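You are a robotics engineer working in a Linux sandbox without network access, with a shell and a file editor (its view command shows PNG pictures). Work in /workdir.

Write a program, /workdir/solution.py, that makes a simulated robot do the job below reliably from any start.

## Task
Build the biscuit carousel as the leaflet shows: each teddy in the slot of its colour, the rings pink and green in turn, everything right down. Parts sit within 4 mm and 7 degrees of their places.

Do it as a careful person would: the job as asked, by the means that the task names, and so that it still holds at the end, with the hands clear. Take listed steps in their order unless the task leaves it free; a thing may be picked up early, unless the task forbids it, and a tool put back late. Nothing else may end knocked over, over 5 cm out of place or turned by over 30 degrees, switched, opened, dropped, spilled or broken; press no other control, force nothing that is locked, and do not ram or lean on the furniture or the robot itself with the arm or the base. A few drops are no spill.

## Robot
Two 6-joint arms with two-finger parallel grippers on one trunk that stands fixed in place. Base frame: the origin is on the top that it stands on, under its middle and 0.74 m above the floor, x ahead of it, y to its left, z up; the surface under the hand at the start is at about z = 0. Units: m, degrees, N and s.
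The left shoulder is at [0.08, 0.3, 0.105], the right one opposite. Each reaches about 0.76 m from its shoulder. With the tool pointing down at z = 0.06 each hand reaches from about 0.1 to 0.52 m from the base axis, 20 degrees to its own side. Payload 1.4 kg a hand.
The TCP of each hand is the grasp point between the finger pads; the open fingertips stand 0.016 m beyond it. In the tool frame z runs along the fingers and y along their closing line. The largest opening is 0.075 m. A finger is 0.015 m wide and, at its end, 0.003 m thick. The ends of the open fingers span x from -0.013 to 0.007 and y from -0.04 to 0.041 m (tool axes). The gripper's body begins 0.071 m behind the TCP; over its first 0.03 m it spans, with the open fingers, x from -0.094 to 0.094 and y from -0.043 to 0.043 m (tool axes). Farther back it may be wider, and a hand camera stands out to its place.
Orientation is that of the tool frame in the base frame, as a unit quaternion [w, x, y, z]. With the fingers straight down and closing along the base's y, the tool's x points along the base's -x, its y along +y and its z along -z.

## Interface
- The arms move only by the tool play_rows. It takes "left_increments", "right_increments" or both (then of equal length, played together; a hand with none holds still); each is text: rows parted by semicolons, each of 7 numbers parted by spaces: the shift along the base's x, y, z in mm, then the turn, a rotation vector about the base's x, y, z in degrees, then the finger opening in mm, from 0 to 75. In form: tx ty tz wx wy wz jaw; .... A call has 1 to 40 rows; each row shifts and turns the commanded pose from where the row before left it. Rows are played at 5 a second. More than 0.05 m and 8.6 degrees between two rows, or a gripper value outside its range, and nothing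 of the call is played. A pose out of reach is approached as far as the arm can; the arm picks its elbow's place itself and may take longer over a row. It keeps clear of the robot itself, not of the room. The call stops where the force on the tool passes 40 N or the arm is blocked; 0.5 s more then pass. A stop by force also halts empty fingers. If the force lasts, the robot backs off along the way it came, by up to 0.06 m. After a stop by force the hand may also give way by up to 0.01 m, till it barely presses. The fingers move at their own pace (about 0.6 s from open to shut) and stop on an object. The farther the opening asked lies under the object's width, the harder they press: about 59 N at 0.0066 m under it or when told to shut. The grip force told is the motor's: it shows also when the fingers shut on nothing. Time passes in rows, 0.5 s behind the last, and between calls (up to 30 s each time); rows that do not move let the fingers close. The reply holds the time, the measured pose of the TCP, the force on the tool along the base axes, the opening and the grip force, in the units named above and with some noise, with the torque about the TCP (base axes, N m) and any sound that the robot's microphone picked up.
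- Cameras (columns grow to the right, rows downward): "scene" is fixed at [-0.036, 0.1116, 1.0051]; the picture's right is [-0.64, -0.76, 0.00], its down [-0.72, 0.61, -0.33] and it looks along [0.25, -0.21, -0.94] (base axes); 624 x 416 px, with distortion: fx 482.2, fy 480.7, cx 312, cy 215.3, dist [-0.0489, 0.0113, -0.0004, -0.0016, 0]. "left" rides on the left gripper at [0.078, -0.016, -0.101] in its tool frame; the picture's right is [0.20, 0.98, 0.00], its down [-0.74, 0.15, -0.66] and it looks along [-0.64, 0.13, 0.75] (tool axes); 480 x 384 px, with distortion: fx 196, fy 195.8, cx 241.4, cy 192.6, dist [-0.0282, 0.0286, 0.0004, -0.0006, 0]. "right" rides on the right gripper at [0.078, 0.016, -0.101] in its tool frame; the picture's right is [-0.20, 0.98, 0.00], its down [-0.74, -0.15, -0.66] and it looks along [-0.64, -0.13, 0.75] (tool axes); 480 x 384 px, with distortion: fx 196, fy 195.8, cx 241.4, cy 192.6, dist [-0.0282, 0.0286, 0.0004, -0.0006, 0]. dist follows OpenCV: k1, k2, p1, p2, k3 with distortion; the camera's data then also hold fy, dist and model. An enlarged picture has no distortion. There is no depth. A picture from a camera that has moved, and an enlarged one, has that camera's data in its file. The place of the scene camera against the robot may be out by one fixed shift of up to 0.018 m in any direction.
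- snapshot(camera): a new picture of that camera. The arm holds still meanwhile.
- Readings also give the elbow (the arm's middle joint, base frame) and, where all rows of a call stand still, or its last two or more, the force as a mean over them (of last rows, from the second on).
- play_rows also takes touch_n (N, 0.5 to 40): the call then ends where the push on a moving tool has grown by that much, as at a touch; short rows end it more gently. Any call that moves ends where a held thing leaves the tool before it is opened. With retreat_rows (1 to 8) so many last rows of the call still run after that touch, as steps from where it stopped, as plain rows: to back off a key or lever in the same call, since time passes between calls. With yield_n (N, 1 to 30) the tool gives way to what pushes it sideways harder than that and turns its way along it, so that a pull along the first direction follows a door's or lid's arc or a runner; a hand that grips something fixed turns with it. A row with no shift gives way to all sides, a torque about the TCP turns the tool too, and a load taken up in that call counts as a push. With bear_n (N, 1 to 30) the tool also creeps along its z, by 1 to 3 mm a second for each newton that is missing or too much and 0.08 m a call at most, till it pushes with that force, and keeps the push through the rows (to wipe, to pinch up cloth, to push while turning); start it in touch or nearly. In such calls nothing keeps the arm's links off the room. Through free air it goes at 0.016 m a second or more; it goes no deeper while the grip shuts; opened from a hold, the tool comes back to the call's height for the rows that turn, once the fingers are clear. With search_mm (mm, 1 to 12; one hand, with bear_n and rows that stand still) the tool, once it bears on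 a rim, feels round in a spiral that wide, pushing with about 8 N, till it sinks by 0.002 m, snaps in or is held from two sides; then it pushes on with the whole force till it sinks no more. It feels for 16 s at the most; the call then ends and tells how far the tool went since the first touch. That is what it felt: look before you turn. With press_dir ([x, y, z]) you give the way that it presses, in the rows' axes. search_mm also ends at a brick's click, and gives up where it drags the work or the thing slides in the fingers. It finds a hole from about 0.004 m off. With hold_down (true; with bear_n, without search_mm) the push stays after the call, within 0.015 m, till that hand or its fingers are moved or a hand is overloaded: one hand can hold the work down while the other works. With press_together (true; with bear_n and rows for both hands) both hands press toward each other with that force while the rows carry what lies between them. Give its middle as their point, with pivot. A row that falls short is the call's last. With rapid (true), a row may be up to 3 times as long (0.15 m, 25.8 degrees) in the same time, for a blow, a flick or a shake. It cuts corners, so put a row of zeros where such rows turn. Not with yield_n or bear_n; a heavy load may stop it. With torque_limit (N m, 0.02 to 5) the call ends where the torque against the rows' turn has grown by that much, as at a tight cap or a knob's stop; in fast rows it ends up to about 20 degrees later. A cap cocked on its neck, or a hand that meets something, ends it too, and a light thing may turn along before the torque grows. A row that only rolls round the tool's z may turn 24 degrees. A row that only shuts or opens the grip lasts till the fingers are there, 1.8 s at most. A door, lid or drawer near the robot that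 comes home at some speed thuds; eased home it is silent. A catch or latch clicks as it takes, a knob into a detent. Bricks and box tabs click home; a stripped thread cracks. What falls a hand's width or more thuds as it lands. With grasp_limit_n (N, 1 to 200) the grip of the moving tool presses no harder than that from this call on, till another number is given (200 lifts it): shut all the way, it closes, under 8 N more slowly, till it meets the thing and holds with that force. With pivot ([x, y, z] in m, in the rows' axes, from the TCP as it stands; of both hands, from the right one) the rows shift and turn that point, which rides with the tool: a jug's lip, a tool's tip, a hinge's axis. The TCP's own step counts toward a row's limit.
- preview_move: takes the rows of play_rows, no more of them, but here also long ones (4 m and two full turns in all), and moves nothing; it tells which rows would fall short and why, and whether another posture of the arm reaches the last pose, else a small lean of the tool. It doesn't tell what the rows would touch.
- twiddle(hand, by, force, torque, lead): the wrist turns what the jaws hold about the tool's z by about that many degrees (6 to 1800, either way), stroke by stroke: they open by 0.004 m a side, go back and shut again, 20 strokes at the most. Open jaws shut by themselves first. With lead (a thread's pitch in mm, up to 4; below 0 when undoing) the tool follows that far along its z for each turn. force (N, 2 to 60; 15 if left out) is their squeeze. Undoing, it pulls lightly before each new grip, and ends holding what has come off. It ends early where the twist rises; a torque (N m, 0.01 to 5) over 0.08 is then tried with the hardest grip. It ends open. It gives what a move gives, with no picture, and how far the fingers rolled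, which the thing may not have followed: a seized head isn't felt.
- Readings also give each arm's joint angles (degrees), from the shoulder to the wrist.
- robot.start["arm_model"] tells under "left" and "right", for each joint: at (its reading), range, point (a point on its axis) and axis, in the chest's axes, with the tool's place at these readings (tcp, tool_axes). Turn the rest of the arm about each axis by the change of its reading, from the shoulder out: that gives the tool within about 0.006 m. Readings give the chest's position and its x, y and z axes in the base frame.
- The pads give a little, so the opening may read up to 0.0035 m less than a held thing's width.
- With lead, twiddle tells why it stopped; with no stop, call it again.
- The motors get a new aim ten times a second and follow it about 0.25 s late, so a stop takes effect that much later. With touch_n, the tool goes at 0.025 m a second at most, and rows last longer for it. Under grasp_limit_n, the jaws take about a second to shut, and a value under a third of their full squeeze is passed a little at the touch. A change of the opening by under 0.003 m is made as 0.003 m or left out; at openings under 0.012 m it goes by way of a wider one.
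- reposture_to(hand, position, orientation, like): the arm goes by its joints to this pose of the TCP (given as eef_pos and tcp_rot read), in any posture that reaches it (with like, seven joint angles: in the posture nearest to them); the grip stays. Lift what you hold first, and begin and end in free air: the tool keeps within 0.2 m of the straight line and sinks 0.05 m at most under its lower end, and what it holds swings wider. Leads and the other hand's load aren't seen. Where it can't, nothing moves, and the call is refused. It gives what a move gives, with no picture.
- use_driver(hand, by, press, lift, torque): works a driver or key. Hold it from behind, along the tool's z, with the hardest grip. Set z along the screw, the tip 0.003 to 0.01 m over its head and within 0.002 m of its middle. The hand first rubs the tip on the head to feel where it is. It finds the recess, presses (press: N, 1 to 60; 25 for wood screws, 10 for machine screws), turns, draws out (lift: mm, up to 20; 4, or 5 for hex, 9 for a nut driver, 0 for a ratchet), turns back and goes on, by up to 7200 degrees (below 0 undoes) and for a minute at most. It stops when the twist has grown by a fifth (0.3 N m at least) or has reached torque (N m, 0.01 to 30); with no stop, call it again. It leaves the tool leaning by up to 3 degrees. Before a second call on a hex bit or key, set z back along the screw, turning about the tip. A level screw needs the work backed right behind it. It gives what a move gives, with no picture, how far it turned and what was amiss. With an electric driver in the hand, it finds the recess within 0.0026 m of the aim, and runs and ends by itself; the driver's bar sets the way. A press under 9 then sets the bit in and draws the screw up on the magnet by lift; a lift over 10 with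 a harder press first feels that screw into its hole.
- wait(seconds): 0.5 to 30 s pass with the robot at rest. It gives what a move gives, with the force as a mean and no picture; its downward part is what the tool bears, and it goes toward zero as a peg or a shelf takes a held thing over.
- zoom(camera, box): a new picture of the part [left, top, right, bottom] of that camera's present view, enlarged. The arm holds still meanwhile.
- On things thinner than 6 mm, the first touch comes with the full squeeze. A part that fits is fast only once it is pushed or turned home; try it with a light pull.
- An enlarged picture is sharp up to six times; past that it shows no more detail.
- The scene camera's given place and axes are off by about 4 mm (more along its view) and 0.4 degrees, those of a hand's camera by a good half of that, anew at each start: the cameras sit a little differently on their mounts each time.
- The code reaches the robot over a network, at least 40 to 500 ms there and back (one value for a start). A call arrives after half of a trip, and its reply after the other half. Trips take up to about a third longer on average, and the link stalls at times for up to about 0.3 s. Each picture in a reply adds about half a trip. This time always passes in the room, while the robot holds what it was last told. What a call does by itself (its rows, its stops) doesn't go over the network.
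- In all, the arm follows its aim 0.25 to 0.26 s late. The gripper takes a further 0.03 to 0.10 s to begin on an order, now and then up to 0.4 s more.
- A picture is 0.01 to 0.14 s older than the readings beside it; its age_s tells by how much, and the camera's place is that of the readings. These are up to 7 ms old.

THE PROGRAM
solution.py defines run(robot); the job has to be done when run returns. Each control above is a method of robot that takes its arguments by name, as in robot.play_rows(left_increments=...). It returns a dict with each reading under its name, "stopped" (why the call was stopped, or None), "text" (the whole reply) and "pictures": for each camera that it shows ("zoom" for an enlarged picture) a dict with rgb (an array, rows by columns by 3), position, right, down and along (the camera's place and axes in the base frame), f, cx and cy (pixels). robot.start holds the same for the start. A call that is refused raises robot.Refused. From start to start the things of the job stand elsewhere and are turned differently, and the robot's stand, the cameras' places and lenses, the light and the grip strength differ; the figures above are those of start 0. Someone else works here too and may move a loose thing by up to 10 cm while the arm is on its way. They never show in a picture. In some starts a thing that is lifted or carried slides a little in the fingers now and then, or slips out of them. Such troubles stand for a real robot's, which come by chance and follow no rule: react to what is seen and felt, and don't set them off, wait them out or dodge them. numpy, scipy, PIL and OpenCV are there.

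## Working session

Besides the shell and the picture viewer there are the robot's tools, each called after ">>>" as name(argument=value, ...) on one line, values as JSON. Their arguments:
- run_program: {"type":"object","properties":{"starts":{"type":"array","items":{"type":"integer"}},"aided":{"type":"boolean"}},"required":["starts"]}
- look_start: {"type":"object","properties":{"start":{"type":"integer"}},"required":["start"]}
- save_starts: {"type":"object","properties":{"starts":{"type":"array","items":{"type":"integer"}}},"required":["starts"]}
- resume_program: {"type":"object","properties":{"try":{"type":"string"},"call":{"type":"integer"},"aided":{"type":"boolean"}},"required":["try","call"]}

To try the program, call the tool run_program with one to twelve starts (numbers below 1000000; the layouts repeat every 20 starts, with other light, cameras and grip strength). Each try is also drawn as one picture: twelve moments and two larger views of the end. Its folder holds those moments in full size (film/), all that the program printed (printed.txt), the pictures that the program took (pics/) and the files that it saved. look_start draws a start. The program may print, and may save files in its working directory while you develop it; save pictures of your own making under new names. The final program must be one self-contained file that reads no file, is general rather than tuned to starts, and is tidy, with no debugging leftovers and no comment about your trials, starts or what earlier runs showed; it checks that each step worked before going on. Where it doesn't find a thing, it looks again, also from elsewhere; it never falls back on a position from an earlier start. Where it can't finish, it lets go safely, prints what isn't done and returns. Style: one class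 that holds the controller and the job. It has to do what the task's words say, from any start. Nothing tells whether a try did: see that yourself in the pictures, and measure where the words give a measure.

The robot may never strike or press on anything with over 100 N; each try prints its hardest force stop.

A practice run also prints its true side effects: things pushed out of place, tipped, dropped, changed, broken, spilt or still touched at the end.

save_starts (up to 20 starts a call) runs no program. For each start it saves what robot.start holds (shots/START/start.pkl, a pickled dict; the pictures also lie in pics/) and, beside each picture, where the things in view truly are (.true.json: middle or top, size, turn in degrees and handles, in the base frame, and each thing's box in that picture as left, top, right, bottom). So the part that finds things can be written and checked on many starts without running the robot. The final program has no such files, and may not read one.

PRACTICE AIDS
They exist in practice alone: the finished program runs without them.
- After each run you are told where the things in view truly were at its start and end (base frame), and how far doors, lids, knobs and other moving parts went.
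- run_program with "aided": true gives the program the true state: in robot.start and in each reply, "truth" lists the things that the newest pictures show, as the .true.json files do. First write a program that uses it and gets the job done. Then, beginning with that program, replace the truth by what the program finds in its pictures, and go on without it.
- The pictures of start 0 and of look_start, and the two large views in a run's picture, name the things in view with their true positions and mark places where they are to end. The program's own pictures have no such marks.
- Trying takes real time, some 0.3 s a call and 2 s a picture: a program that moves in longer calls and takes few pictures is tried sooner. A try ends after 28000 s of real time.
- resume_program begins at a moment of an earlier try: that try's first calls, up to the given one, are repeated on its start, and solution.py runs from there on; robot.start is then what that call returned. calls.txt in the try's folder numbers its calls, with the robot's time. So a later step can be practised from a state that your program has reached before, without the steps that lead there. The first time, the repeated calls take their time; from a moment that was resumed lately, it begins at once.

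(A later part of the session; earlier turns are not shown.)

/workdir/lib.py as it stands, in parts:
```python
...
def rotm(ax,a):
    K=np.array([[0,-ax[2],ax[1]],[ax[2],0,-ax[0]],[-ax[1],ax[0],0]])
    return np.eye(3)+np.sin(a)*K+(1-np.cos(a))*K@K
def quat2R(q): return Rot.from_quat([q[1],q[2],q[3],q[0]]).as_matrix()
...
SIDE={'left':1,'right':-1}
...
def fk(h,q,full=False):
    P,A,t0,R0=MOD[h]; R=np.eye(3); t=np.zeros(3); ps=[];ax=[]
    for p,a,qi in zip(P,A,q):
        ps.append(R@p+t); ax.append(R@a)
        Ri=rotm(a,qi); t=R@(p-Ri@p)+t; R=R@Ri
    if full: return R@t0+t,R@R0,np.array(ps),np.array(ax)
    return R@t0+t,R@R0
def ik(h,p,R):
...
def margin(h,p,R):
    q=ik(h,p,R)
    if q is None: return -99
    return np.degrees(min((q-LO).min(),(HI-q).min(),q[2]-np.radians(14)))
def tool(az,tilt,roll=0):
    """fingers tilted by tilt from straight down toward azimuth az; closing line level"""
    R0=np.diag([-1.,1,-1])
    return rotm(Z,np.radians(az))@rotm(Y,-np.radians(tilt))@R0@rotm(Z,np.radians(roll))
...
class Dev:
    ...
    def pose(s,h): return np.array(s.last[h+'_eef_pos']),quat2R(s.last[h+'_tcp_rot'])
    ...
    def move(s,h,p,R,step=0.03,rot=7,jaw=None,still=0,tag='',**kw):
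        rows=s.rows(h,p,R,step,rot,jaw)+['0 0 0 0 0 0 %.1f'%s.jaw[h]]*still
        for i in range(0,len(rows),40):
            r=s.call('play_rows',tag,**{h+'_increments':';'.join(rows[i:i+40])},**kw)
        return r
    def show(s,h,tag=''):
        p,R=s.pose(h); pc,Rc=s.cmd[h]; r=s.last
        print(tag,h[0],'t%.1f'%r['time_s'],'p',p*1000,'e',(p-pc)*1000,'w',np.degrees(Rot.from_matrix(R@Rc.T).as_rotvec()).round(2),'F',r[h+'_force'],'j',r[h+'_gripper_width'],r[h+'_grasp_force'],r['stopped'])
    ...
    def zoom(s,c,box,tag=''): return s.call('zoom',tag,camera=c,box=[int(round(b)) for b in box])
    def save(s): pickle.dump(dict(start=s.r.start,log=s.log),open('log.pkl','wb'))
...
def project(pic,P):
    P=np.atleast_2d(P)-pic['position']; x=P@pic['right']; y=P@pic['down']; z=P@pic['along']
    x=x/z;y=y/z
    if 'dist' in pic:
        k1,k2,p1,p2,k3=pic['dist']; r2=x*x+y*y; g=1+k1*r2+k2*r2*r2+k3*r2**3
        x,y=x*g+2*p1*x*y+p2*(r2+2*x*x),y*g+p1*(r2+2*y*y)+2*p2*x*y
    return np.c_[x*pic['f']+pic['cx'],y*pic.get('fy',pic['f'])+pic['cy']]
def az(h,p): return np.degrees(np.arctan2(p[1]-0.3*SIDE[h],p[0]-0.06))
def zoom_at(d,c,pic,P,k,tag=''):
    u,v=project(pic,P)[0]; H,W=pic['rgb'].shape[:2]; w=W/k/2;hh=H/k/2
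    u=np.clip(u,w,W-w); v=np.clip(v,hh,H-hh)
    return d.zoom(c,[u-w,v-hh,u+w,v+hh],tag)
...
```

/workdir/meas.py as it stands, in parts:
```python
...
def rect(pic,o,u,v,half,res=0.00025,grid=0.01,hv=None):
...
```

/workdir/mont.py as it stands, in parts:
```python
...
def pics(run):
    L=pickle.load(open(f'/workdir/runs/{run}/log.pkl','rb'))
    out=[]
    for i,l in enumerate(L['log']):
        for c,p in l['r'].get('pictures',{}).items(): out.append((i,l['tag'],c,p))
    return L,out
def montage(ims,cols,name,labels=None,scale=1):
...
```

```bash
cd /workdir; cat > vis.py <<'EOF'
from lib import *
import cv2
def T_(R=np.eye(3),p=(0,0,0)):
    T=np.eye(4); T[:3,:3]=R; T[:3,3]=p; return T
def inv(T): return T_(T[:3,:3].T,-T[:3,:3].T@T[:3,3])
def app(T,P): return P@T[:3,:3].T+T[:3,3]
def exp6(x): return T_(Rot.from_rotvec(x[3:]).as_matrix(),x[:3])
def log6(T): return np.r_[T[:3,3],Rot.from_matrix(T[:3,:3]).as_rotvec()]
def camT(pic):
    R=np.c_[pic['right'],pic['down'],pic['along']]; u,_,v=np.linalg.svd(R); return T_(u@v,pic['position'])
def pix(pic,Pc):
    z=np.maximum(Pc[...,2],1e-3); x=Pc[...,0]/z;y=Pc[...,1]/z
    if 'dist' in pic:
        k1,k2,p1,p2,k3=pic['dist']; r2=x*x+y*y; g=1+k1*r2+k2*r2*r2+k3*r2**3
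        x,y=x*g+2*p1*x*y+p2*(r2+2*x*x),y*g+p1*(r2+2*y*y)+2*p2*x*y
    return np.stack([x*pic['f']+pic['cx'],y*pic.get('fy',pic['f'])+pic['cy']],-1)
def ramp(x,lo,hi): return np.clip((x-lo)/(hi-lo),0,1)
def classes(pic):
    if 'cls' in pic: return pic['cls']
    im=cv2.GaussianBlur(pic['rgb'].astype(np.float32),(0,0),0.7); l=np.log(im+6)
    a=l[...,0]-l[...,1]-0.04; b=l[...,2]-l[...,1]+0.04
    c={}
    c['pink']=np.minimum(ramp(a+1.3*b,0.1,0.5),ramp(a-b,0.0,0.12))
    c['purple']=np.minimum(ramp(b,0.06,0.3),ramp(b-a,-0.05,0.08))
    c['green']=ramp(-a,0.04,0.3)
    c['yellow']=np.minimum(ramp(-b,0.15,0.6),ramp(-b-2.6*a,-0.05,0.25))
    c['white']=1-ramp(np.hypot(a,b),0.15,0.45)
    c['tan']=np.minimum(ramp(-b,0.12,0.4),ramp(a,0.05,0.2))
    pic['cls']=c; pic['blur']=im; return c
def samp(img,uv,border=0):
    uv=uv.astype(np.float32); sh=uv.shape[:-1]; uv=uv.reshape(-1,sh[-1],2)
    o=cv2.remap(img,uv[...,0],uv[...,1],cv2.INTER_LINEAR,borderValue=border); return o.reshape(sh+img.shape[2:])
def circ(r,n,z=0,c=(0,0)):
    a=np.arange(n)*2*np.pi/n; u=np.c_[np.cos(a),np.sin(a),0*a]; return u*r+[c[0],c[1],z],u
COLS=['purple','yellow','pink','green']
def base_model(eye,g):
    out=[]
    for k,c in enumerate(COLS):
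        R=rotm(Z,k*np.pi/2)
        P,N=circ(g['dotr'],12,g['top'],(g['dot'],0)); out.append((P@R.T,np.cross(Z,N)@R.T,N@R.T,c,0))
        s=np.linspace(-1,1,7)
        for sg in (-1,1):
            P=np.c_[0*s+g['slot']+sg*g['ow'],s*0.012,0*s+g['top']]; out.append((P@R.T,np.tile(Y,(7,1))@R.T,np.tile(X,(7,1))@R.T,c,0.0018))
            t=s[::3]; P=np.c_[g['slot']+t*0.003,0*t+sg*g['ol'],0*t+g['top']]; out.append((P@R.T,np.tile(X,(3,1))@R.T,np.tile(Y,(3,1))@R.T,c,0.0018))
    return out
def measure(pic,Tco,model,reach):
    """returns object points, image normals, measured offsets along them"""
    cl=classes(pic); res=[]
    for P,T,N,c,wd in model:
        Pc=app(Tco,P); uv=pix(pic,Pc); t=pix(pic,app(Tco,P+1e-4*T))-uv; no=(pix(pic,app(Tco,P+1e-4*N))-uv)*1e4
        n=np.c_[t[:,1],-t[:,0]]; n/=np.linalg.norm(n,axis=1)[:,None]+1e-12; sc=(n*no).sum(1); n*=np.sign(sc)[:,None]
        s=np.arange(-reach-5,reach+5.01,0.5); pr=samp(cl[c],uv[:,None]+s[:,None]*n[:,None])
        if wd:
            w=np.clip(np.median(abs(sc))*wd*0.5,1.0,2.5); k=np.arange(-10,11)*0.5; ker=(1-(k/w)**2)*np.exp(-k*k/2/w/w); ker-=ker.mean()
        else:
            k=np.arange(-10,11)*0.5; ker=-k*np.exp(-k*k/2/1.2**2)
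        ker/=ker[ker>0].sum()
        r=np.lib.stride_tricks.sliding_window_view(pr,21,axis=1)@ker; s=s[10:-10]
        j=np.argmax((r*(1-0.3*(s/reach)**2))[:,1:-1],1)+1; i=np.arange(len(j)); a,b,c_=r[i,j-1],r[i,j],r[i,j+1]
        off=s[j]+0.5*np.clip(0.5*(a-c_)/np.minimum(a-2*b+c_,-1e-6),-1,1)
        H,W=pic['rgb'].shape[:2]; ok=(b>0.15)&(uv[:,0]>3)&(uv[:,0]<W-4)&(uv[:,1]>3)&(uv[:,1]<H-4)
        res.append((P[ok],n[ok],(uv*n).sum(1)[ok]+off[ok]))
    return [np.concatenate(x) for x in zip(*res)]
def fit(pic,Tco,modelf,reaches=(12,8,5,3,2),prior=(0.02,0.1)):
    T0=Tco
    for reach in reaches:
        P,n,m=measure(pic,Tco,modelf(inv(Tco)[:3,3]),reach)
        if len(P)<10: return Tco,0,9
        for it in range(4):
            f=lambda T:(pix(pic,app(T,P))*n).sum(1)
            e=m-f(Tco); J=np.stack([(f(Tco@exp6(np.eye(6)[k]*1e-5))-f(Tco))*1e5 for k in range(6)],1)
            s=reach/(2+it); w=1/(1+(e/s)**2)**2/max(0.3,s/2)**2; Wp=np.diag(np.repeat(1/np.array(prior)**2,3))
            Tco=Tco@exp6(np.linalg.solve(J.T@(J*w[:,None])+Wp,J.T@(w*e)-Wp@log6(inv(T0)@Tco)))
    e=m-f(Tco); ok=abs(e)<1
    return Tco,ok.sum(),e[ok].std()
G=dict(top=0.03,dot=0.0741,dotr=0.0051,slot=0.058,ow=0.0086,ol=0.0176)
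def coarse_base(pic,Tco):
    cl=classes(pic); g=np.arange(-0.04,0.0401,0.002); best=(0,)
    m=base_model(None,G); cb={c:cv2.GaussianBlur(cl[c],(0,0),1.5) for c in COLS}
    D=np.stack(np.meshgrid(g,g,[0.]),-1).reshape(-1,1,3)
    for yaw in np.radians(np.arange(-9,9.1,3)):
      for sc in (0.94,0.97,1,1.03,1.06):
        R=rotm(Z,yaw)*sc; S=0
        for k,c in enumerate(COLS):
            P=np.concatenate([x[0] for x in m if x[3]==c and x[4]]+[np.tile(rotm(Z,k*np.pi/2)@[G['dot'],0,G['top']],(6,1))]); P[:,2]=0
            ctr=rotm(Z,k*np.pi/2)@[G['slot'],0,0]
            S=S+np.sqrt(np.maximum(samp(cb[c],pix(pic,app(Tco,P@R.T+D+[0,0,G['top']]))).mean(1)-samp(cb[c],pix(pic,app(Tco,ctr@R.T+D+[0,0,G['top']]))).mean(1),0))
        j=S.argmax()
        if S[j]>best[0]: best=(S[j],yaw,D[j,0],sc)
    T=Tco@T_(rotm(Z,best[1]),best[2]); T[:3,3]=(T[:3,3]+T[:3,2]*G['top'])/best[3]-T[:3,2]*G['top']
    return T,best[0]
def draw(pic,Tco,P,im=None,col=(0,255,255)):
    im=pic['rgb'].copy() if im is None else im
    for u in pix(pic,app(Tco,P)):
        if abs(u).max()<2000: cv2.circle(im,(int(u[0]*16),int(u[1]*16)),8,col,-1,cv2.LINE_AA,4)
    return im
EOF
cat > solution.py <<'EOF'
import sys; sys.path.insert(0,'/workdir')
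from lib import *
def run(robot):
    d=Dev(robot)
    try: go(d)
    finally: d.save()
def go(d):
    B=np.array([t for t in d.r.start['truth'] if 'base' in t['name']][0]['centre']); B[2]=0.03
    for h in SIDE:
        p,R=d.cmd[h]
        d.move(h,p+[-0.005,0,0.045],tool(0,15))
        d.move(h,[0.25,p[1],0.2],tool(0,20))
    d.move('right',[0.2,-0.42,0.2],tool(-40,20))
    rng=np.random.default_rng(1)
    for h in SIDE:
        n=0
        while n<36:
            a=az(h,B)+rng.uniform(-60,60); u=np.array([np.cos(np.radians(a)),np.sin(np.radians(a)),0])
            tl=rng.uniform(5,35); p=B-rng.uniform(0.0,0.1)*u+rng.uniform(-0.04,0.04,3)*[1,1,0]; p[2]=rng.uniform(0.165,0.23)
            R=tool(a,tl,rng.uniform(-12,12))
            if margin(h,p,R)<4: continue
            d.move(h,p,R,step=0.04,rot=8)
            for k in range(2 if n%3==0 else 1):
                if k:
                    w=rng.normal(size=3)*0.02; d.move(h,p+rng.normal(size=3)*0.004,Rot.from_rotvec(w).as_matrix()@R)
                pic=dict(d.r.start['pictures'][h]); tp,tR=d.pose(h); s=d.r.start; R0=quat2R(s[h+'_tcp_rot']); dR=tR@R0.T
                pic.update(position=tp+dR@(pic['position']-s[h+'_eef_pos']),**{k:dR@pic[k] for k in('right','down','along')})
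                zoom_at(d,h,pic,B,1.7,h)
                n+=1
        d.move(h,[0.2,0.42*SIDE[h],0.2],tool(40*SIDE[h],20))
EOF
```

```text
(no output)
```

>>> run_program(starts=[4,12], aided=true)

```text
start 4: the program ran to its end; ended at 158 s after 151 calls; force stops 0; side effects: none; picture: runs/006_start4/film.png
truly, at the start (base frame, m): carousel base middle [0.364, -0.054, 0.065], turned -89.0 degrees; carousel teddy middle [0.401, 0.175, 0.042], turned -90.0 degrees; striped sugar pole middle [0.466, 0.301, 0.067], turned -90.0 degrees; meringue middle [0.267, -0.217, 0.017], turned -87.0 degrees; carousel teddy middle [0.401, 0.295, 0.042], turned -90.0 degrees; striped sugar pole middle [0.466, 0.253, 0.067], turned -90.0 degrees; meringue middle [0.27, -0.267, 0.017], turned -87.0 degrees; carousel teddy middle [0.401, 0.115, 0.042], turned -90.0 degrees; striped sugar pole middle [0.466, 0.205, 0.067], turned -90.0 degrees; meringue middle [0.272, -0.317, 0.017], turned -87.0 degrees; carousel teddy middle [0.401, 0.235, 0.042], turned -90.0 degrees; striped sugar pole middle [0.466, 0.157, 0.067], turned -90.0 degrees; meringue middle [0.275, -0.367, 0.017], turned -87.0 degrees; ring biscuit middle [0.315, 0.315, 0.016], turned 150.0 degrees; ring biscuit middle [0.331, 0.205, 0.016], turned -90.0 degrees; ring biscuit middle [0.331, 0.123, 0.016], turned -90.0 degrees
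truly, at the end (base frame, m): carousel base middle [0.364, -0.054, 0.065], turned -89.0 degrees; carousel teddy middle [0.401, 0.175, 0.042], turned -90.0 degrees; striped sugar pole middle [0.466, 0.301, 0.067], turned -90.0 degrees; meringue middle [0.267, -0.217, 0.017], turned -87.0 degrees; carousel teddy middle [0.401, 0.295, 0.042], turned -90.0 degrees; striped sugar pole middle [0.466, 0.253, 0.067], turned -90.0 degrees; meringue middle [0.27, -0.267, 0.017], turned -87.0 degrees; carousel teddy middle [0.401, 0.115, 0.042], turned -90.0 degrees; striped sugar pole middle [0.466, 0.205, 0.067], turned -90.0 degrees; meringue middle [0.272, -0.317, 0.017], turned -87.0 degrees; carousel teddy middle [0.401, 0.235, 0.042], turned -90.0 degrees; striped sugar pole middle [0.466, 0.157, 0.067], turned -90.0 degrees; meringue middle [0.275, -0.367, 0.017], turned -87.0 degrees; ring biscuit middle [0.315, 0.315, 0.016], turned 150.0 degrees; ring biscuit middle [0.331, 0.205, 0.016], turned -90.0 degrees; ring biscuit middle [0.331, 0.123, 0.016], turned -90.0 degrees

start 12: the program ran to its end; ended at 128 s after 151 calls; force stops 0; side effects: none; picture: runs/006_start12/film.png
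truly, at the start (base frame, m): carousel base middle [0.318, -0.112, 0.065], turned -91.0 degrees; carousel teddy middle [0.351, 0.125, 0.042], turned -90.0 degrees; striped sugar pole middle [0.416, 0.251, 0.067], turned -90.0 degrees; meringue middle [0.191, -0.278, 0.017], turned -88.0 degrees; carousel teddy middle [0.351, 0.245, 0.042], turned -90.0 degrees; striped sugar pole middle [0.416, 0.203, 0.067], turned -90.0 degrees; meringue middle [0.192, -0.327, 0.017], turned -88.0 degrees; carousel teddy middle [0.351, 0.065, 0.042], turned -90.0 degrees; striped sugar pole middle [0.416, 0.155, 0.067], turned -90.0 degrees; carousel teddy middle [0.351, 0.185, 0.042], turned -90.0 degrees; striped sugar pole middle [0.416, 0.107, 0.067], turned -90.0 degrees; meringue middle [0.195, -0.427, 0.017], turned -88.0 degrees; ring biscuit middle [0.24, 0.247, 0.016], turned 58.0 degrees; ring biscuit middle [0.281, 0.155, 0.016], turned -90.0 degrees; ring biscuit middle [0.281, 0.073, 0.016], turned -90.0 degrees; ring biscuit middle [0.154, 0.189, 0.008], turned 120.0 degrees
truly, at the end (base frame, m): carousel base middle [0.318, -0.112, 0.065], turned -91.0 degrees; carousel teddy middle [0.351, 0.125, 0.042], turned -90.0 degrees; striped sugar pole middle [0.416, 0.251, 0.067], turned -90.0 degrees; meringue middle [0.191, -0.278, 0.017], turned -88.0 degrees; carousel teddy middle [0.351, 0.245, 0.042], turned -90.0 degrees; striped sugar pole middle [0.416, 0.203, 0.067], turned -90.0 degrees; meringue middle [0.192, -0.327, 0.017], turned -88.0 degrees; carousel teddy middle [0.351, 0.065, 0.042], turned -90.0 degrees; striped sugar pole middle [0.416, 0.155, 0.067], turned -90.0 degrees; meringue middle [0.194, -0.377, 0.017], turned -88.0 degrees;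 carousel teddy middle [0.351, 0.185, 0.042], turned -90.0 degrees; striped sugar pole middle [0.416, 0.107, 0.067], turned -90.0 degrees; meringue middle [0.195, -0.427, 0.017], turned -88.0 degrees; ring biscuit middle [0.24, 0.247, 0.016], turned 58.0 degrees; ring biscuit middle [0.281, 0.155, 0.016], turned -90.0 degrees; ring biscuit middle [0.281, 0.073, 0.016], turned -90.0 degrees
```

```bash
cd /workdir; cat > an1.py <<'EOF'
from vis import *
from mont import *
import sys
def run(name):
    L=pickle.load(open(f'runs/{name}/log.pkl','rb'))
    t=[t for t in L['start']['truth'] if 'base' in t['name']][0]; TB=T_(rotm(Z,np.radians(t['yaw']+90)),t['centre'][:2]+[0])
    out=[];ims=[]; last=None
    for l in L['log']:
        if 'left_eef_pos' in l['r']: last=l['r']; continue
        h=l['tag']; pic=l['r']['pictures']['zoom']; Tr=camT(pic)
        T0,s=coarse_base(pic,inv(Tr)@TB); T,n,sd=fit(pic,T0,lambda e:base_model(e,G))
        Tt=TB@inv(T); Tt_=T_(quat2R(last[h+'_tcp_rot']),last[h+'_eef_pos'])
        E=Tt@inv(Tr)
        out.append(dict(h=h,q=q6(last,h),Tr=Tr,Tt=Tt,n=n,sd=sd,cmd=l['cmd'][h],tool=Tt_,T=T,pic=pic,dtcp=app(E,Tt_[:3,3])-Tt_[:3,3],w=np.degrees(log6(E)[3:])))
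        ims.append(draw(pic,T,np.concatenate([m[0] for m in base_model(0,G)])))
    return out,ims
if __name__=='__main__':
  for name in sys.argv[1:]:
    out,ims=run(name)
    for o in out[::5]: print(o['h'][0],np.degrees(o['q']).round(0),o['n'],'%.2f'%o['sd'],(o['dtcp']*1000).round(1),o['w'].round(2))
    print([o['n'] for o in out])
    montage(ims[::9],4,'m')
    for o in out: o['pic'].pop('cls');o['pic'].pop('blur')
    pickle.dump(out,open(f'cal_{name}.pkl','wb'))
EOF
time python3 an1.py 006_start4 006_start12
```

```text
l [47. 33. 43. 70. 90.  2.] 54 0.15 [ 0.7  5.3 -1.9] [ 0.58 -0.42  1.37]
l [ 52.  20.  68.  66. 110.  45.] 71 0.24 [ 3.5  2.7 -0.9] [1.43 0.31 1.35]
l [ 37.  15.  70.  77.  77. -44.] 103 0.27 [-1.2  0.  -0.8] [1.5  0.25 1.  ]
l [ 43.  24.  57.  75.  70. -39.] 98 0.25 [ 1.3  0.5 -1.2] [2.12 0.28 1.4 ]
l [ 56.  25.  63.  76. 114.  61.] 85 0.29 [ 4.8  3.  -0.1] [1.01 0.01 1.11]
l [ 44.  10.  77.  72.  85. -15.] 104 0.32 [-0.4  0.1 -0.3] [1.45 0.11 1.2 ]
l [48. 29. 56. 75. 98. 13.] 110 0.27 [ 3.1  2.4 -0.3] [1.45 0.21 1.34]
l [50. 22. 63. 64. 89. -3.] 77 0.22 [ 1.  -0.5 -1.7] [1.87 0.17 1.24]
r [ 29.  20.  66.  78.  68. -61.] 77 0.27 [ 2.2 -1.2  4.3] [-0.8  -2.4   1.61]
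r [ 33.   1.  87.  65.  70. -37.] 74 0.25 [ 2.3 -1.5  4.5] [-0.86 -2.17  1.85]
r [38. 12. 74. 64. 93. 14.] 56 0.31 [ 0.1 -4.5  6. ] [-0.28 -2.06  2.05]
r [ 30.  15.  74.  66.  74. -18.] 60 0.32 [-2.4 -1.6  3.3] [-0.58 -3.27  1.58]
r [ 53. -14.  95.  74. 110.  45.] 93 0.28 [-1.1 -0.6  6.5] [-1.17 -2.4   1.45]
r [ 31.  15.  77.  67.  68. -42.] 64 0.36 [ 2.2 -0.1  4. ] [-1.38 -2.43  1.41]
r [ 29.   9.  81.  72.  75. -48.] 104 0.28 [1.8 0.3 5.3] [-1.33 -2.27  1.83]
[np.int64(54), np.int64(51), np.int64(111), np.int64(72), np.int64(73), np.int64(71), np.int64(102), np.int64(102), np.int64(112), np.int64(107), np.int64(103), np.int64(65), np.int64(63), np.int64(61), np.int64(60), np.int64(98), np.int64(89), np.int64(114), np.int64(89), np.int64(78), np.int64(85), np.int64(87), np.int64(100), np.int64(69), np.int64(104), np.int64(104), np.int64(113), np.int64(103), np.int64(105), np.int64(100), np.int64(110), np.int64(108), np.int64(88), np.int64(109), np.int64(112), np.int64(77), np.int64(96), np.int64(83), np.int64(104), np.int64(80), np.int64(77), np.int64(92), np.int64(101), np.int64(100), np.int64(102), np.int64(74), np.int64(68), np.int64(109), np.int64(103), np.int64(101), np.int64(56), np.int64(87), np.int64(85), np.int64(120), np.int64(62), np.int64(60), np.int64(113), np.int64(101), np.int64(97), np.int64(78), np.int64(93), np.int64(88), np.int64(106), np.int64(107), np.int64(107), np.int64(64), np.int64(115), np.int64(110), np.int64(106), np.int64(103), np.int64(104), np.int64(110)]
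l [55. 45. 21. 80. 89.  1.] 59 0.18 [ 2.   6.8 -5.3] [ 1.41 -0.21  1.25]
l [ 61.  23.  63.  66. 110.  45.] 88 0.24 [ 5.3  4.7 -3.4] [2.44 0.53 1.18]
l [ 46.  18.  66.  77.  77. -43.] 93 0.26 [ 0.4  1.4 -2.2] [1.96 0.86 0.89]
l [61. 32. 52. 72. 92. -5.] 125 0.25 [ 4.9  3.5 -3.4] [2.28 0.38 1.06]
l [ 52.  29.  58.  72.  63. -54.] 90 0.19 [ 0.2  0.9 -3.1] [2.48 0.49 1.01]
l [ 48.  20.  69.  73.  67. -51.] 100 0.20 [ 2.3  2.4 -2.7] [2.19 0.83 1.12]
l [ 60.  31.  43.  80. 103.  16.] 84 0.25 [ 4.6  3.7 -2.4] [2.25 0.45 1.04]
l [64. 29. 48. 75. 97. 21.] 118 0.21 [ 5.4  3.8 -4.2] [2.22 0.28 1.1 ]
r [ 39. -10. 100.  68. 105.  44.] 85 0.34 [ 2.5 -7.2 -3.9] [-1.31  1.33  1.69]
r [ 51. -12. 101.  64. 110.  32.] 90 0.27 [ 4.3 -7.1 -4. ] [-1.87  1.11  1.53]
r [ 40.   6.  88.  74. 103.  52.] 102 0.37 [ 1.6 -7.6 -2.3] [-1.02  1.49  1.69]
r [ 11. -18.  97.  85.  58. -59.] 95 0.31 [ 3.7  1.8 -1.2] [-0.1   0.35  1.5 ]
r [42. -6. 99. 78. 98. 46.] 82 0.32 [ 0.7 -8.2 -3.9] [-0.85  0.5   1.54]
r [ 49. -11.  99.  80. 102.  53.] 76 0.27 [ 0.1 -8.7 -5.3] [-1.22 -0.09  1.58]
r [ 33. -10.  97.  68.  72. -39.] 73 0.34 [ 5.9 -3.5 -2.3] [-0.34  0.95  1.84]
[np.int64(59), np.int64(58), np.int64(109), np.int64(93), np.int64(95), np.int64(88), np.int64(104), np.int64(105), np.int64(109), np.int64(98), np.int64(93), np.int64(62), np.int64(113), np.int64(118), np.int64(94), np.int64(125), np.int64(126), np.int64(104), np.int64(117), np.int64(113), np.int64(90), np.int64(88), np.int64(87), np.int64(58), np.int64(102), np.int64(100), np.int64(112), np.int64(114), np.int64(111), np.int64(105), np.int64(84), np.int64(93), np.int64(124), np.int64(106), np.int64(106), np.int64(118), np.int64(94), np.int64(94), np.int64(99), np.int64(80), np.int64(85), np.int64(88), np.int64(111), np.int64(110), np.int64(97), np.int64(90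), np.int64(94), np.int64(71), np.int64(69), np.int64(67), np.int64(102), np.int64(93), np.int64(94), np.int64(82), np.int64(99), np.int64(95), np.int64(110), np.int64(94), np.int64(101), np.int64(103), np.int64(82), np.int64(85), np.int64(78), np.int64(72), np.int64(76), np.int64(76), np.int64(101), np.int64(99), np.int64(90), np.int64(73), np.int64(73), np.int64(111)]
real	0m43.555s
user	0m42.849s
sys	0m0.826s
```

View /workdir/v/m.png

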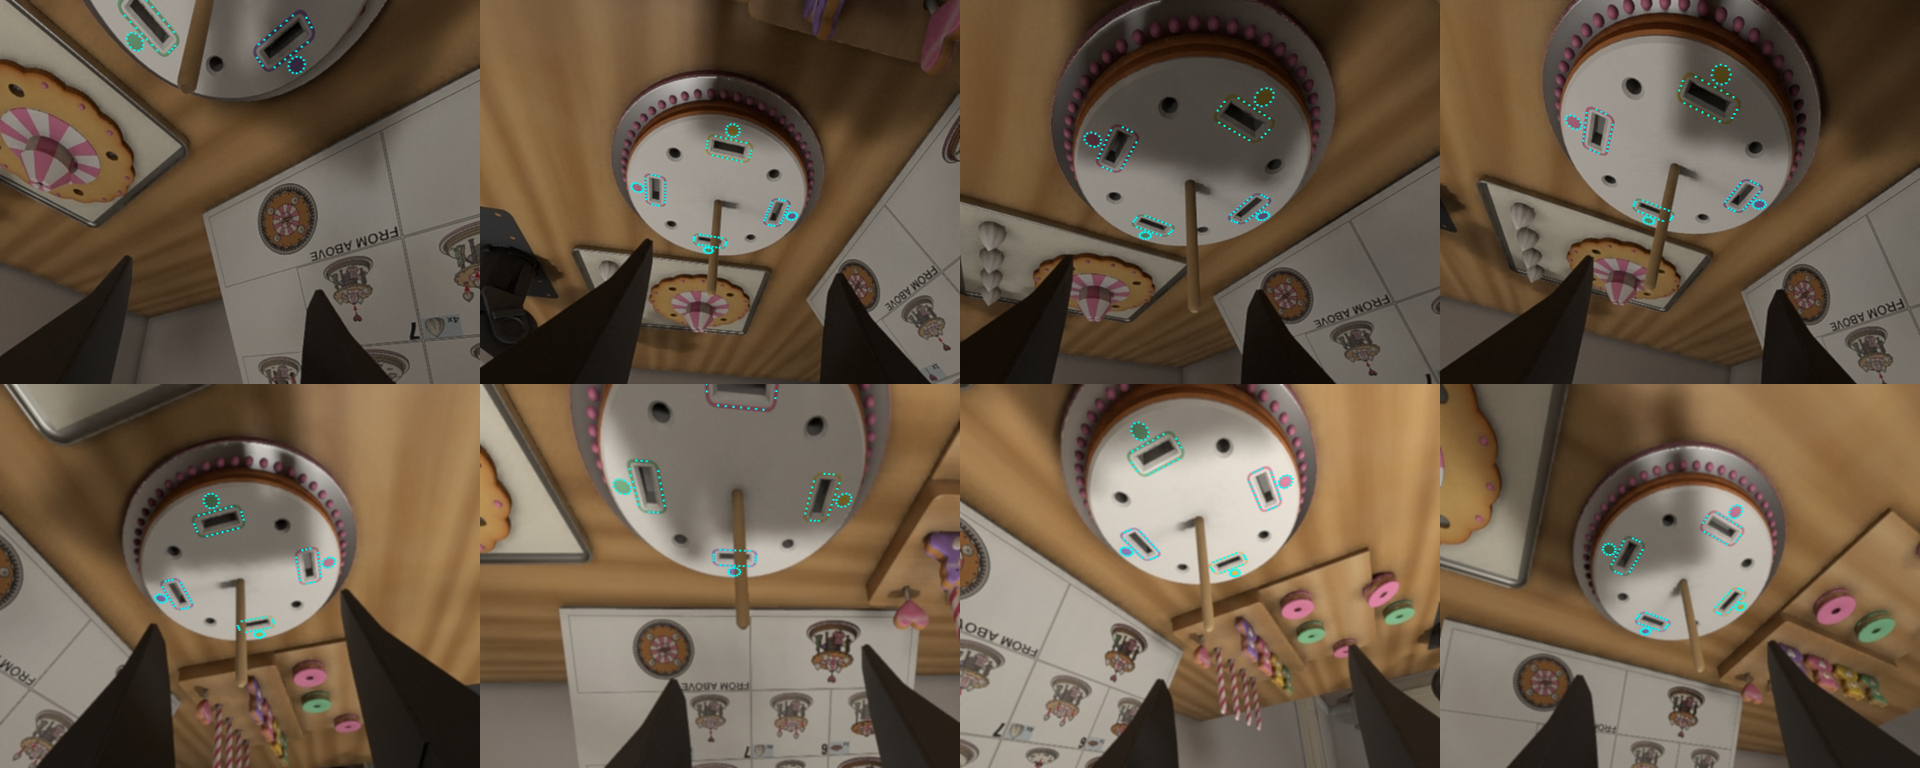

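```bash
cd /workdir; cat > an2.py <<'EOF'
from vis import *
from mont import *
from meas import rect
from scipy.optimize import least_squares
O=pickle.load(open('cal_006_start4.pkl','rb'))+pickle.load(open('cal_006_start12.pkl','rb'))
O=[o for o in O if o['n']>100]
def inbase(o):
    p=dict(o['pic']); T=inv(o['T']); p.update(position=T[:3,3],right=T[:3,0],down=T[:3,1],along=T[:3,2]); return p
ims=[]
for o in O[3::12][:3]:
    p=inbase(o); a=p['position']*[1,1,0]; a/=np.linalg.norm(a)
    ims.append(rect(p,[0,0,0.08],np.cross(Z,a),Z,0.02,0.00018,hv=0.07))
# beads: score over r,z
best=[]
cl=[(classes(o['pic'])['pink'],o) for o in O[::3]]
for r in np.arange(0.085,0.093,0.0005):
  for z in np.arange(0.000,0.016,0.0005):
    S=0
    for c,o in cl:
        P,N=circ(r,56,z); e=inv(o['T'])[:3,3]; k=(N@e)>0.03
        S+=samp(cv2.GaussianBlur(c,(0,0),2) if 'b' not in o else o['b'],pix(o['pic'],app(o['T'],P[k]))[None]).sum()
        if 'b' not in o: o['b']=cv2.GaussianBlur(c,(0,0),2)
    best.append((S,r,z))
print(sorted(best)[-4:])
top=np.mean([rect(inbase(o),[0,0,0.03],-Y,X,0.1,0.00026,grid=0).astype(float) for o in O],0)
low=np.mean([rect(inbase(o),[0,0,0.007],-Y,X,0.1,0.00026,grid=0).astype(float) for o in O],0)
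H=min(top.shape[0],ims[0].shape[0])
Image.fromarray(np.hstack([i[:H] for i in ims]+[np.clip(top[:H]*1.4,0,255).astype(np.uint8)])).save('v/m.png')
EOF
python3 an2.py
cat > an3.py <<'EOF'
from vis import *
from scipy.optimize import least_squares
import sys
def camtool(o,h):
    return inv(o['tool'])@o['Tr']
for name in ('006_start4','006_start12'):
  A=pickle.load(open(f'cal_{name}.pkl','rb'))
  for h in SIDE:
    O=[o for o in A if o['h']==h]
    C=np.mean([log6(camtool(o,h)) for o in O],0); C=exp6(C)
    prev=None
    for o in O:
        Tt=o['Tr']@inv(C); o['qp']=ik(h,Tt[:3,3],Tt[:3,:3]); o['qc']=ik(h,*o['cmd'])
        Tt=o['Tt']@inv(C); o['qt']=ik(h,Tt[:3,3],Tt[:3,:3])
    good=[o for o in O if o['n']>75]
    def res(x,mode):
        r=[]
        for o in good:
            q=o['qp']+x[:6]
            if mode>=1:
                _,_,ps,ax=fk(h,o['qp'],True); p,R=fk(h,o['qp']); cm=p-0.044*R[:,0]-0.11*R[:,2]
                tq=np.cross(cm-ps,-Z); tq=(tq*ax).sum(1); q=q+x[18:24]*tq
            if mode>=2: q=q+x[24:30]*np.clip((o['qc']-o['qp'])/0.005,-1,1)
            p,R=fk(h,q); T=exp6(x[12:18])@T_(R,p)@C@exp6(x[6:12])@inv(C)
            E=log6(inv(T)@o['Tt']@inv(C)); r.append(np.r_[E[:3]*1000,np.degrees(E[3:])*3])
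        return np.r_[np.ravel(r),x[:6]/0.05,x[6:9]/0.002,x[9:12]/0.005,x[12:15]/0.002,x[15:17]/0.001,x[17]/0.01,x[18:24]/0.2,x[24:30]/0.02]
    for mode in (0,1,2):
        s=least_squares(res,np.zeros(30),args=(mode,)); x=s.x; r=s.fun[:-30].reshape(-1,6)
        print(name,h,mode,len(good),'rms mm',r[:,:3].std(0).round(2),'deg',(r[:,3:].std(0)/3).round(2))
        if mode==2: print('   dq',np.degrees(x[:6]).round(2),'cam',(x[6:9]*1e3).round(1),np.degrees(x[9:12]).round(2),'base',(x[12:15]*1e3).round(1),'\n   sag',np.degrees(x[18:24]).round(1),'play',np.degrees(x[24:]).round(2))
EOF
python3 an3.py
```

```text
[(np.float32(402.813), np.float64(0.08900000000000001), np.float64(0.0115)), (np.float32(403.92828), np.float64(0.08850000000000001), np.float64(0.0105)), (np.float32(404.4446), np.float64(0.08850000000000001), np.float64(0.0115)), (np.float32(405.36566), np.float64(0.08850000000000001), np.float64(0.011))]
006_start4 left 0 26 rms mm [0.47 0.96 0.57] deg [0.12 0.17 0.14]
006_start4 left 1 26 rms mm [0.42 0.96 0.49] deg [0.13 0.13 0.14]
006_start4 left 2 26 rms mm [0.32 0.49 0.45] deg [0.13 0.13 0.09]
   dq [-0.37 -1.04  0.28  0.75  1.1   0.65] cam [-0.8  1.3  2.2] [0.21 0.18 0.19] base [-0.2 -3.2  1.2] 
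   sag [ 0.   2.3  0.5  1.6  5.9 -0. ] play [-0.23 -0.03 -0.02 -0.03 -0.02 -0.05]
006_start4 right 0 30 rms mm [0.63 0.91 0.44] deg [0.22 0.12 0.13]
006_start4 right 1 30 rms mm [0.62 0.89 0.38] deg [0.21 0.12 0.13]
006_start4 right 2 30 rms mm [0.44 0.74 0.35] deg [0.21 0.11 0.08]
   dq [ 1.15 -0.54 -0.69 -0.46  2.   -1.54] cam [-0.2  0.9 -2.7] [-0.3  -0.01 -0.03] base [-0.2  0.   0.5] 
   sag [ 0.   1.7  1.2  2.7  0.7 -0. ] play [-0.16 -0.01  0.03  0.01 -0.05 -0.01]
006_start12 left 0 32 rms mm [0.56 0.93 0.58] deg [0.11 0.12 0.12]
006_start12 left 1 32 rms mm [0.57 0.93 0.54] deg [0.1  0.1  0.12]
006_start12 left 2 32 rms mm [0.45 0.66 0.48] deg [0.09 0.11 0.08]
   dq [-0.57 -0.3  -0.54  1.75  0.78  0.35] cam [0.2 0.9 2.3] [0.03 0.16 0.11] base [ 0.3 -3.3  0.8] 
   sag [-0.   1.5  1.6  1.6  0.2  0. ] play [-0.17 -0.05 -0.07 -0.02 -0.   -0.02]
006_start12 right 0 30 rms mm [0.92 0.73 0.71] deg [0.18 0.34 0.14]
006_start12 right 1 30 rms mm [0.91 0.72 0.74] deg [0.18 0.29 0.13]
006_start12 right 2 30 rms mm [0.84 0.58 0.72] deg [0.18 0.29 0.12]
   dq [-0.65 -1.28  1.13  0.79 -0.32 -1.55] cam [-2.5  0.2  2.1] [-0.04 -0.07  0.07] base [ 2.5 -1.   0.5] 
   sag [-0.   3.  -0.8  3.5 -2.6 -0. ] play [-0.16 -0.02  0.03  0.03 -0.06 -0.05]
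```

View /workdir/v/m.png

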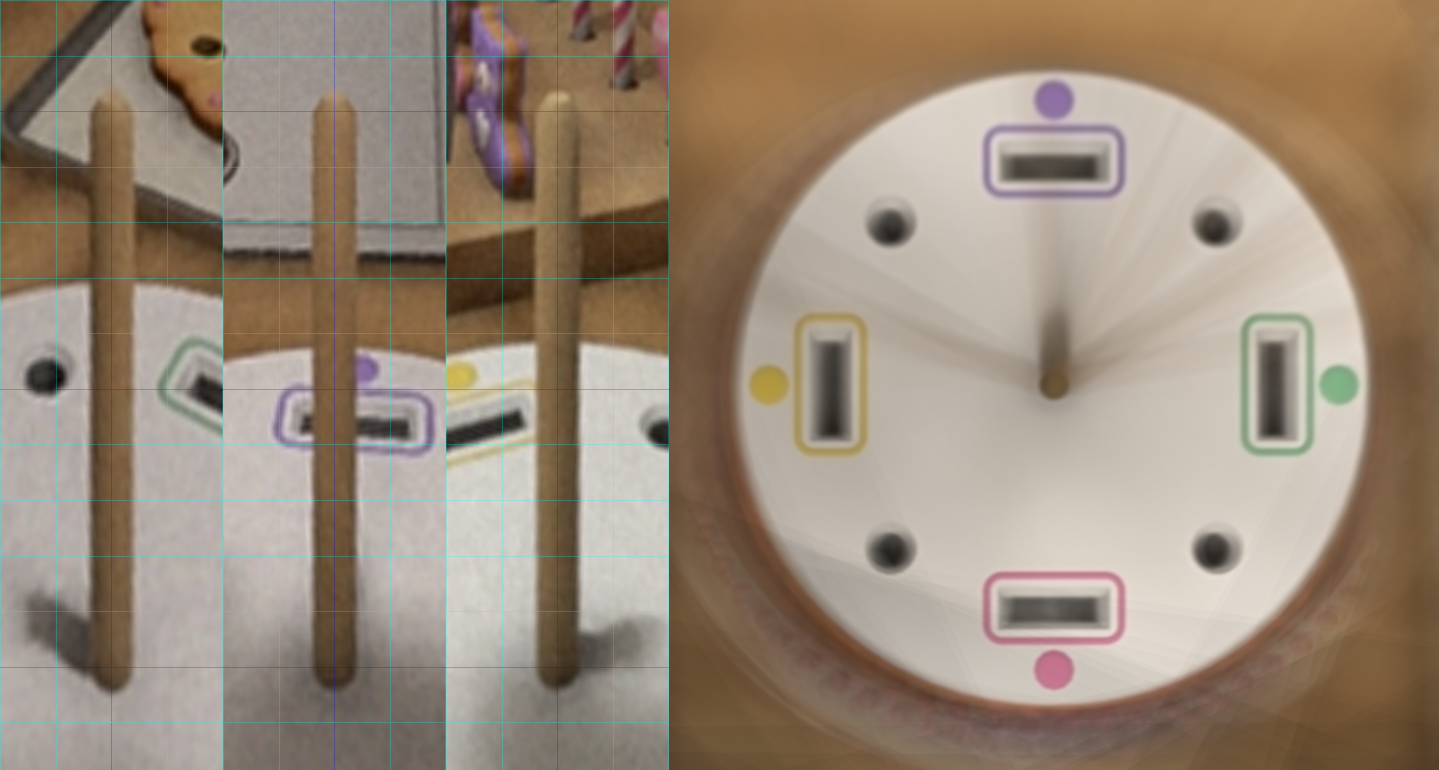

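```bash
cd /workdir
cat >> lib.py <<'EOF'
def cur_pic(d,h):
    s=d.r.start; pic=dict(s['pictures'][h]); tp,tR=d.pose(h); dR=tR@quat2R(s[h+'_tcp_rot']).T
    pic.update(position=tp+dR@(pic['position']-s[h+'_eef_pos']),**{k:dR@pic[k] for k in('right','down','along')}); return pic
EOF
cat > solution.py <<'EOF'
import sys; sys.path.insert(0,'/workdir')
from lib import *
def run(robot):
    d=Dev(robot)
    try: go(d)
    finally: d.save()
def go(d):
    B=np.array([0.364,-0.054,0.03]); sc=d.r.start['pictures']['scene']
    for h in SIDE:
        p,R=d.cmd[h]
        d.move(h,p+[-0.005,0,0.045],tool(0,15))
        d.move(h,[0.25,p[1],0.2],tool(0,20))
    d.move('right',[0.2,-0.42,0.2],tool(-40,20))
    h='left'
    for roll in (0,90):
        d.move(h,[0.3,0.05,0.3],tool(-50,60))
        d.move(h,[0.27,-0.1,0.35],tool(-65,90,roll))
        p,R=d.pose(h)
        zoom_at(d,'scene',sc,p-0.08*R[:,2],2.5,'grip%d'%roll)
        if roll==0:
            d.move(h,*d.cmd[h],jaw=20,still=3);zoom_at(d,'scene',sc,p-0.08*R[:,2],2.5,'grip%d'%roll); d.jaw[h]=75
    d.move(h,[0.3,0.05,0.3],tool(-50,60))
    for h in SIDE:
        s=SIDE[h]
        d.move(h,[0.2,0.15*s,0.12],tool(-47*s,5))
        for j in (75,50,25,0):
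            d.move(h,*d.cmd[h],jaw=j,still=3); d.show(h)
            d.zoom(h,[120,96,360,288],'fing%d'%j)
        d.move(h,[0.2,0.15*s,0.2],tool(-47*s,20),jaw=75)
        a=az(h,B); u=np.array([np.cos(np.radians(a)),np.sin(np.radians(a)),0])
        p=B-0.08*u+[0,0,0.14]; R=tool(a,20); d.move(h,p,R); q=ik(h,p,R)
        if h=='left':
          for dq in [0.3,0.6,0.9,1.2,0.9,0.6,0.3,0.1,-0.1,-0.3,-0.5,-0.2,0.1,0.4,0.6,0.8,1.0]:
            d.move(h,*fk(h,q+np.radians([dq,0,0,0,0,0]))); zoom_at(d,h,cur_pic(d,h),B,2,'j1')
        d.move(h,[0.2,0.42*s,0.2],tool(40*s,20))
    h='left'
    for p,tl in (([0.35,0.19,0.10],35),([0.35,0.115,0.085],50)):
        d.move(h,[0.3,0.2,0.15],tool(0,35)); d.move(h,p,tool(0,tl)); pic=cur_pic(d,h)
        zoom_at(d,h,pic,[0.401,p[1],0.05],3,'teddy')
        zoom_at(d,h,pic,[0.466,0.205,0.12],6,'pole')
        zoom_at(d,h,pic,[0.331,0.205,0.016],3,'ring')
    d.move(h,[0.35,0.115,0.12],tool(0,35))
    d.move(h,[0.44,0.085,0.10],tool(0,30)); zoom_at(d,h,cur_pic(d,h),[0.466,0.105,0.05],4,'heart');  zoom_at(d,h,cur_pic(d,h),[0.466,0.157,0.12],6,'pole')
    d.move(h,[0.40,0.06,0.10],tool(0,30));d.move(h,[0.42,0.05,0.07],tool(15,45)); zoom_at(d,h,cur_pic(d,h),[0.466,0.105,0.05],4,'heart')
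    d.move(h,[0.38,0.07,0.16],tool(0,35)); d.move(h,[0.2,0.42,0.2],tool(40,20))
    h='right'
    d.move(h,[0.25,-0.29,0.1],tool(0,20)); zoom_at(d,h,cur_pic(d,h),[0.27,-0.267,0.017],5,'mer')
    d.move(h,[0.24,-0.267,0.045],tool(0,50)); zoom_at(d,h,cur_pic(d,h),[0.27,-0.267,0.017],6,'mer')
    d.move(h,[0.33,-0.29,0.06],tool(0,50)); zoom_at(d,h,cur_pic(d,h),[0.39,-0.285,0.02],2.5,'roof')
    d.move(h,[0.36,-0.29,0.1],tool(0,10)); zoom_at(d,h,cur_pic(d,h),[0.39,-0.285,0.02],2.5,'roof')
    d.move(h,[0.2,-0.42,0.2],tool(-40,20))
    zoom_at(d,'scene',sc,[0.39,-0.285,0.02],5,'roof')
    zoom_at(d,'scene',sc,[0.45,0.15,0.04],6,'rack')
EOF
```

```text
(no output)
```

>>> run_program(starts=[4])

```text
start 4: the program ran to its end; ended at 120 s after 102 calls; force stops 0; side effects: none; picture: runs/007_start4/film.png
truly, at the start (base frame, m): carousel base middle [0.364, -0.054, 0.065], turned -89.0 degrees; carousel teddy middle [0.401, 0.175, 0.042], turned -90.0 degrees; striped sugar pole middle [0.466, 0.301, 0.067], turned -90.0 degrees; meringue middle [0.267, -0.217, 0.017], turned -87.0 degrees; carousel teddy middle [0.401, 0.295, 0.042], turned -90.0 degrees; striped sugar pole middle [0.466, 0.253, 0.067], turned -90.0 degrees; meringue middle [0.27, -0.267, 0.017], turned -87.0 degrees; carousel teddy middle [0.401, 0.115, 0.042], turned -90.0 degrees; striped sugar pole middle [0.466, 0.205, 0.067], turned -90.0 degrees; meringue middle [0.272, -0.317, 0.017], turned -87.0 degrees; carousel teddy middle [0.401, 0.235, 0.042], turned -90.0 degrees; striped sugar pole middle [0.466, 0.157, 0.067], turned -90.0 degrees; meringue middle [0.275, -0.367, 0.017], turned -87.0 degrees; ring biscuit middle [0.315, 0.315, 0.016], turned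 150.0 degrees; ring biscuit middle [0.331, 0.205, 0.016], turned -90.0 degrees; ring biscuit middle [0.331, 0.123, 0.016], turned -90.0 degrees
truly, at the end (base frame, m): carousel base middle [0.364, -0.054, 0.065], turned -89.0 degrees; carousel teddy middle [0.401, 0.175, 0.042], turned -90.0 degrees; striped sugar pole middle [0.466, 0.301, 0.067], turned -90.0 degrees; meringue middle [0.267, -0.217, 0.017], turned -87.0 degrees; carousel teddy middle [0.401, 0.295, 0.042], turned -90.0 degrees; striped sugar pole middle [0.466, 0.253, 0.067], turned -90.0 degrees; meringue middle [0.27, -0.267, 0.017], turned -87.0 degrees; carousel teddy middle [0.401, 0.116, 0.042], turned -90.0 degrees; striped sugar pole middle [0.466, 0.205, 0.067], turned -90.0 degrees; meringue middle [0.272, -0.317, 0.017], turned -87.0 degrees; carousel teddy middle [0.401, 0.235, 0.042], turned -90.0 degrees; striped sugar pole middle [0.466, 0.157, 0.067], turned -90.0 degrees; meringue middle [0.275, -0.367, 0.017], turned -87.0 degrees; ring biscuit middle [0.315, 0.315, 0.016], turned 150.0 degrees; ring biscuit middle [0.331, 0.205, 0.016], turned -90.0 degrees; ring biscuit middle [0.331, 0.123, 0.016], turned -90.0 degrees
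 l t30.1 p [201.4 148.5 121.7] e [ 1.4 -1.5  1.7] w [-1.11 -0.4  -0.25] F [0.2, 0.4, 0.8] j 0.0749 0.1 None
 l t32.2 p [201.6 149.  120.8] e [ 1.6 -1.   0.8] w [-0.86 -0.38 -0.24] F [-0.1, 1.0, 0.5] j 0.05 0.1 None
 l t34.9 p [201.2 149.5 120.8] e [ 1.2 -0.5  0.8] w [-0.71 -0.32 -0.13] F [0.5, -0.3, 1.8] j 0.0248 0.1 None
 l t37.0 p [200.8 149.2 120.5] e [ 0.8 -0.8  0.5] w [-0.81 -0.28 -0.24] F [1.1, -0.8, 0.7] j 0.0 42.4 None
 r t74.0 p [ 198.3 -154.   119. ] e [-1.7 -4.  -1. ] w [-0.62  0.24 -0.7 ] F [-0.1, -1.5, -0.8] j 0.0749 0.1 None
 r t76.2 p [ 198.4 -153.9  119.1] e [-1.6 -3.9 -0.9] w [-0.62  0.24 -0.7 ] F [-0.6, -1.8, -1.2] j 0.05 0.0 None
 r t78.4 p [ 198.4 -153.8  119.2] e [-1.6 -3.8 -0.8] w [-0.47  0.18 -0.7 ] F [0.2, -1.4, -1.1] j 0.0248 0.1 None
 r t81.1 p [ 198.5 -153.6  119.3] e [-1.5 -3.6 -0.7] w [-0.47  0.18 -0.7 ] F [-0.1, -1.5, -1.9] j 0.0 42.2 None
```

```bash
cd /workdir; cat > an4.py <<'EOF'
from vis import *
from mont import *
from meas import rect
L,P=pics('007_start4')
print([(k,p[1]) for k,p in enumerate(P) if p[1]!='j1'])
ims=[]
for k in (0,1,2):
    i=P[k][0]; r=L['log'][i-1]['r']; p=np.array(r['left_eef_pos']); R=quat2R(r['left_tcp_rot'])
    if k<2: ims.append(rect(P[k][3],p-0.1*R[:,2],R[:,1],R[:,2],0.12,0.0004,hv=0.14))
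    else: ims.append(rect(P[k][3],p-0.1*R[:,2],R[:,0],R[:,2],0.12,0.0004,hv=0.14))
ims=[(255*(i/255.)**0.6).astype(np.uint8) for i in ims]
montage(ims,3,'m')
montage([(255*(p[3]['rgb']/255.)**0.6).astype(np.uint8) for p in P if p[1].startswith('fing')],4,'m2')
EOF
python3 an4.py
```

```text
[(0, 'grip0'), (1, 'grip0'), (2, 'grip90'), (3, 'fing75'), (4, 'fing50'), (5, 'fing25'), (6, 'fing0'), (24, 'fing75'), (25, 'fing50'), (26, 'fing25'), (27, 'fing0'), (28, 'teddy'), (29, 'pole'), (30, 'ring'), (31, 'teddy'), (32, 'pole'), (33, 'ring'), (34, 'heart'), (35, 'pole'), (36, 'heart'), (37, 'mer'), (38, 'mer'), (39, 'roof'), (40, 'roof'), (41, 'roof'), (42, 'rack')]
```

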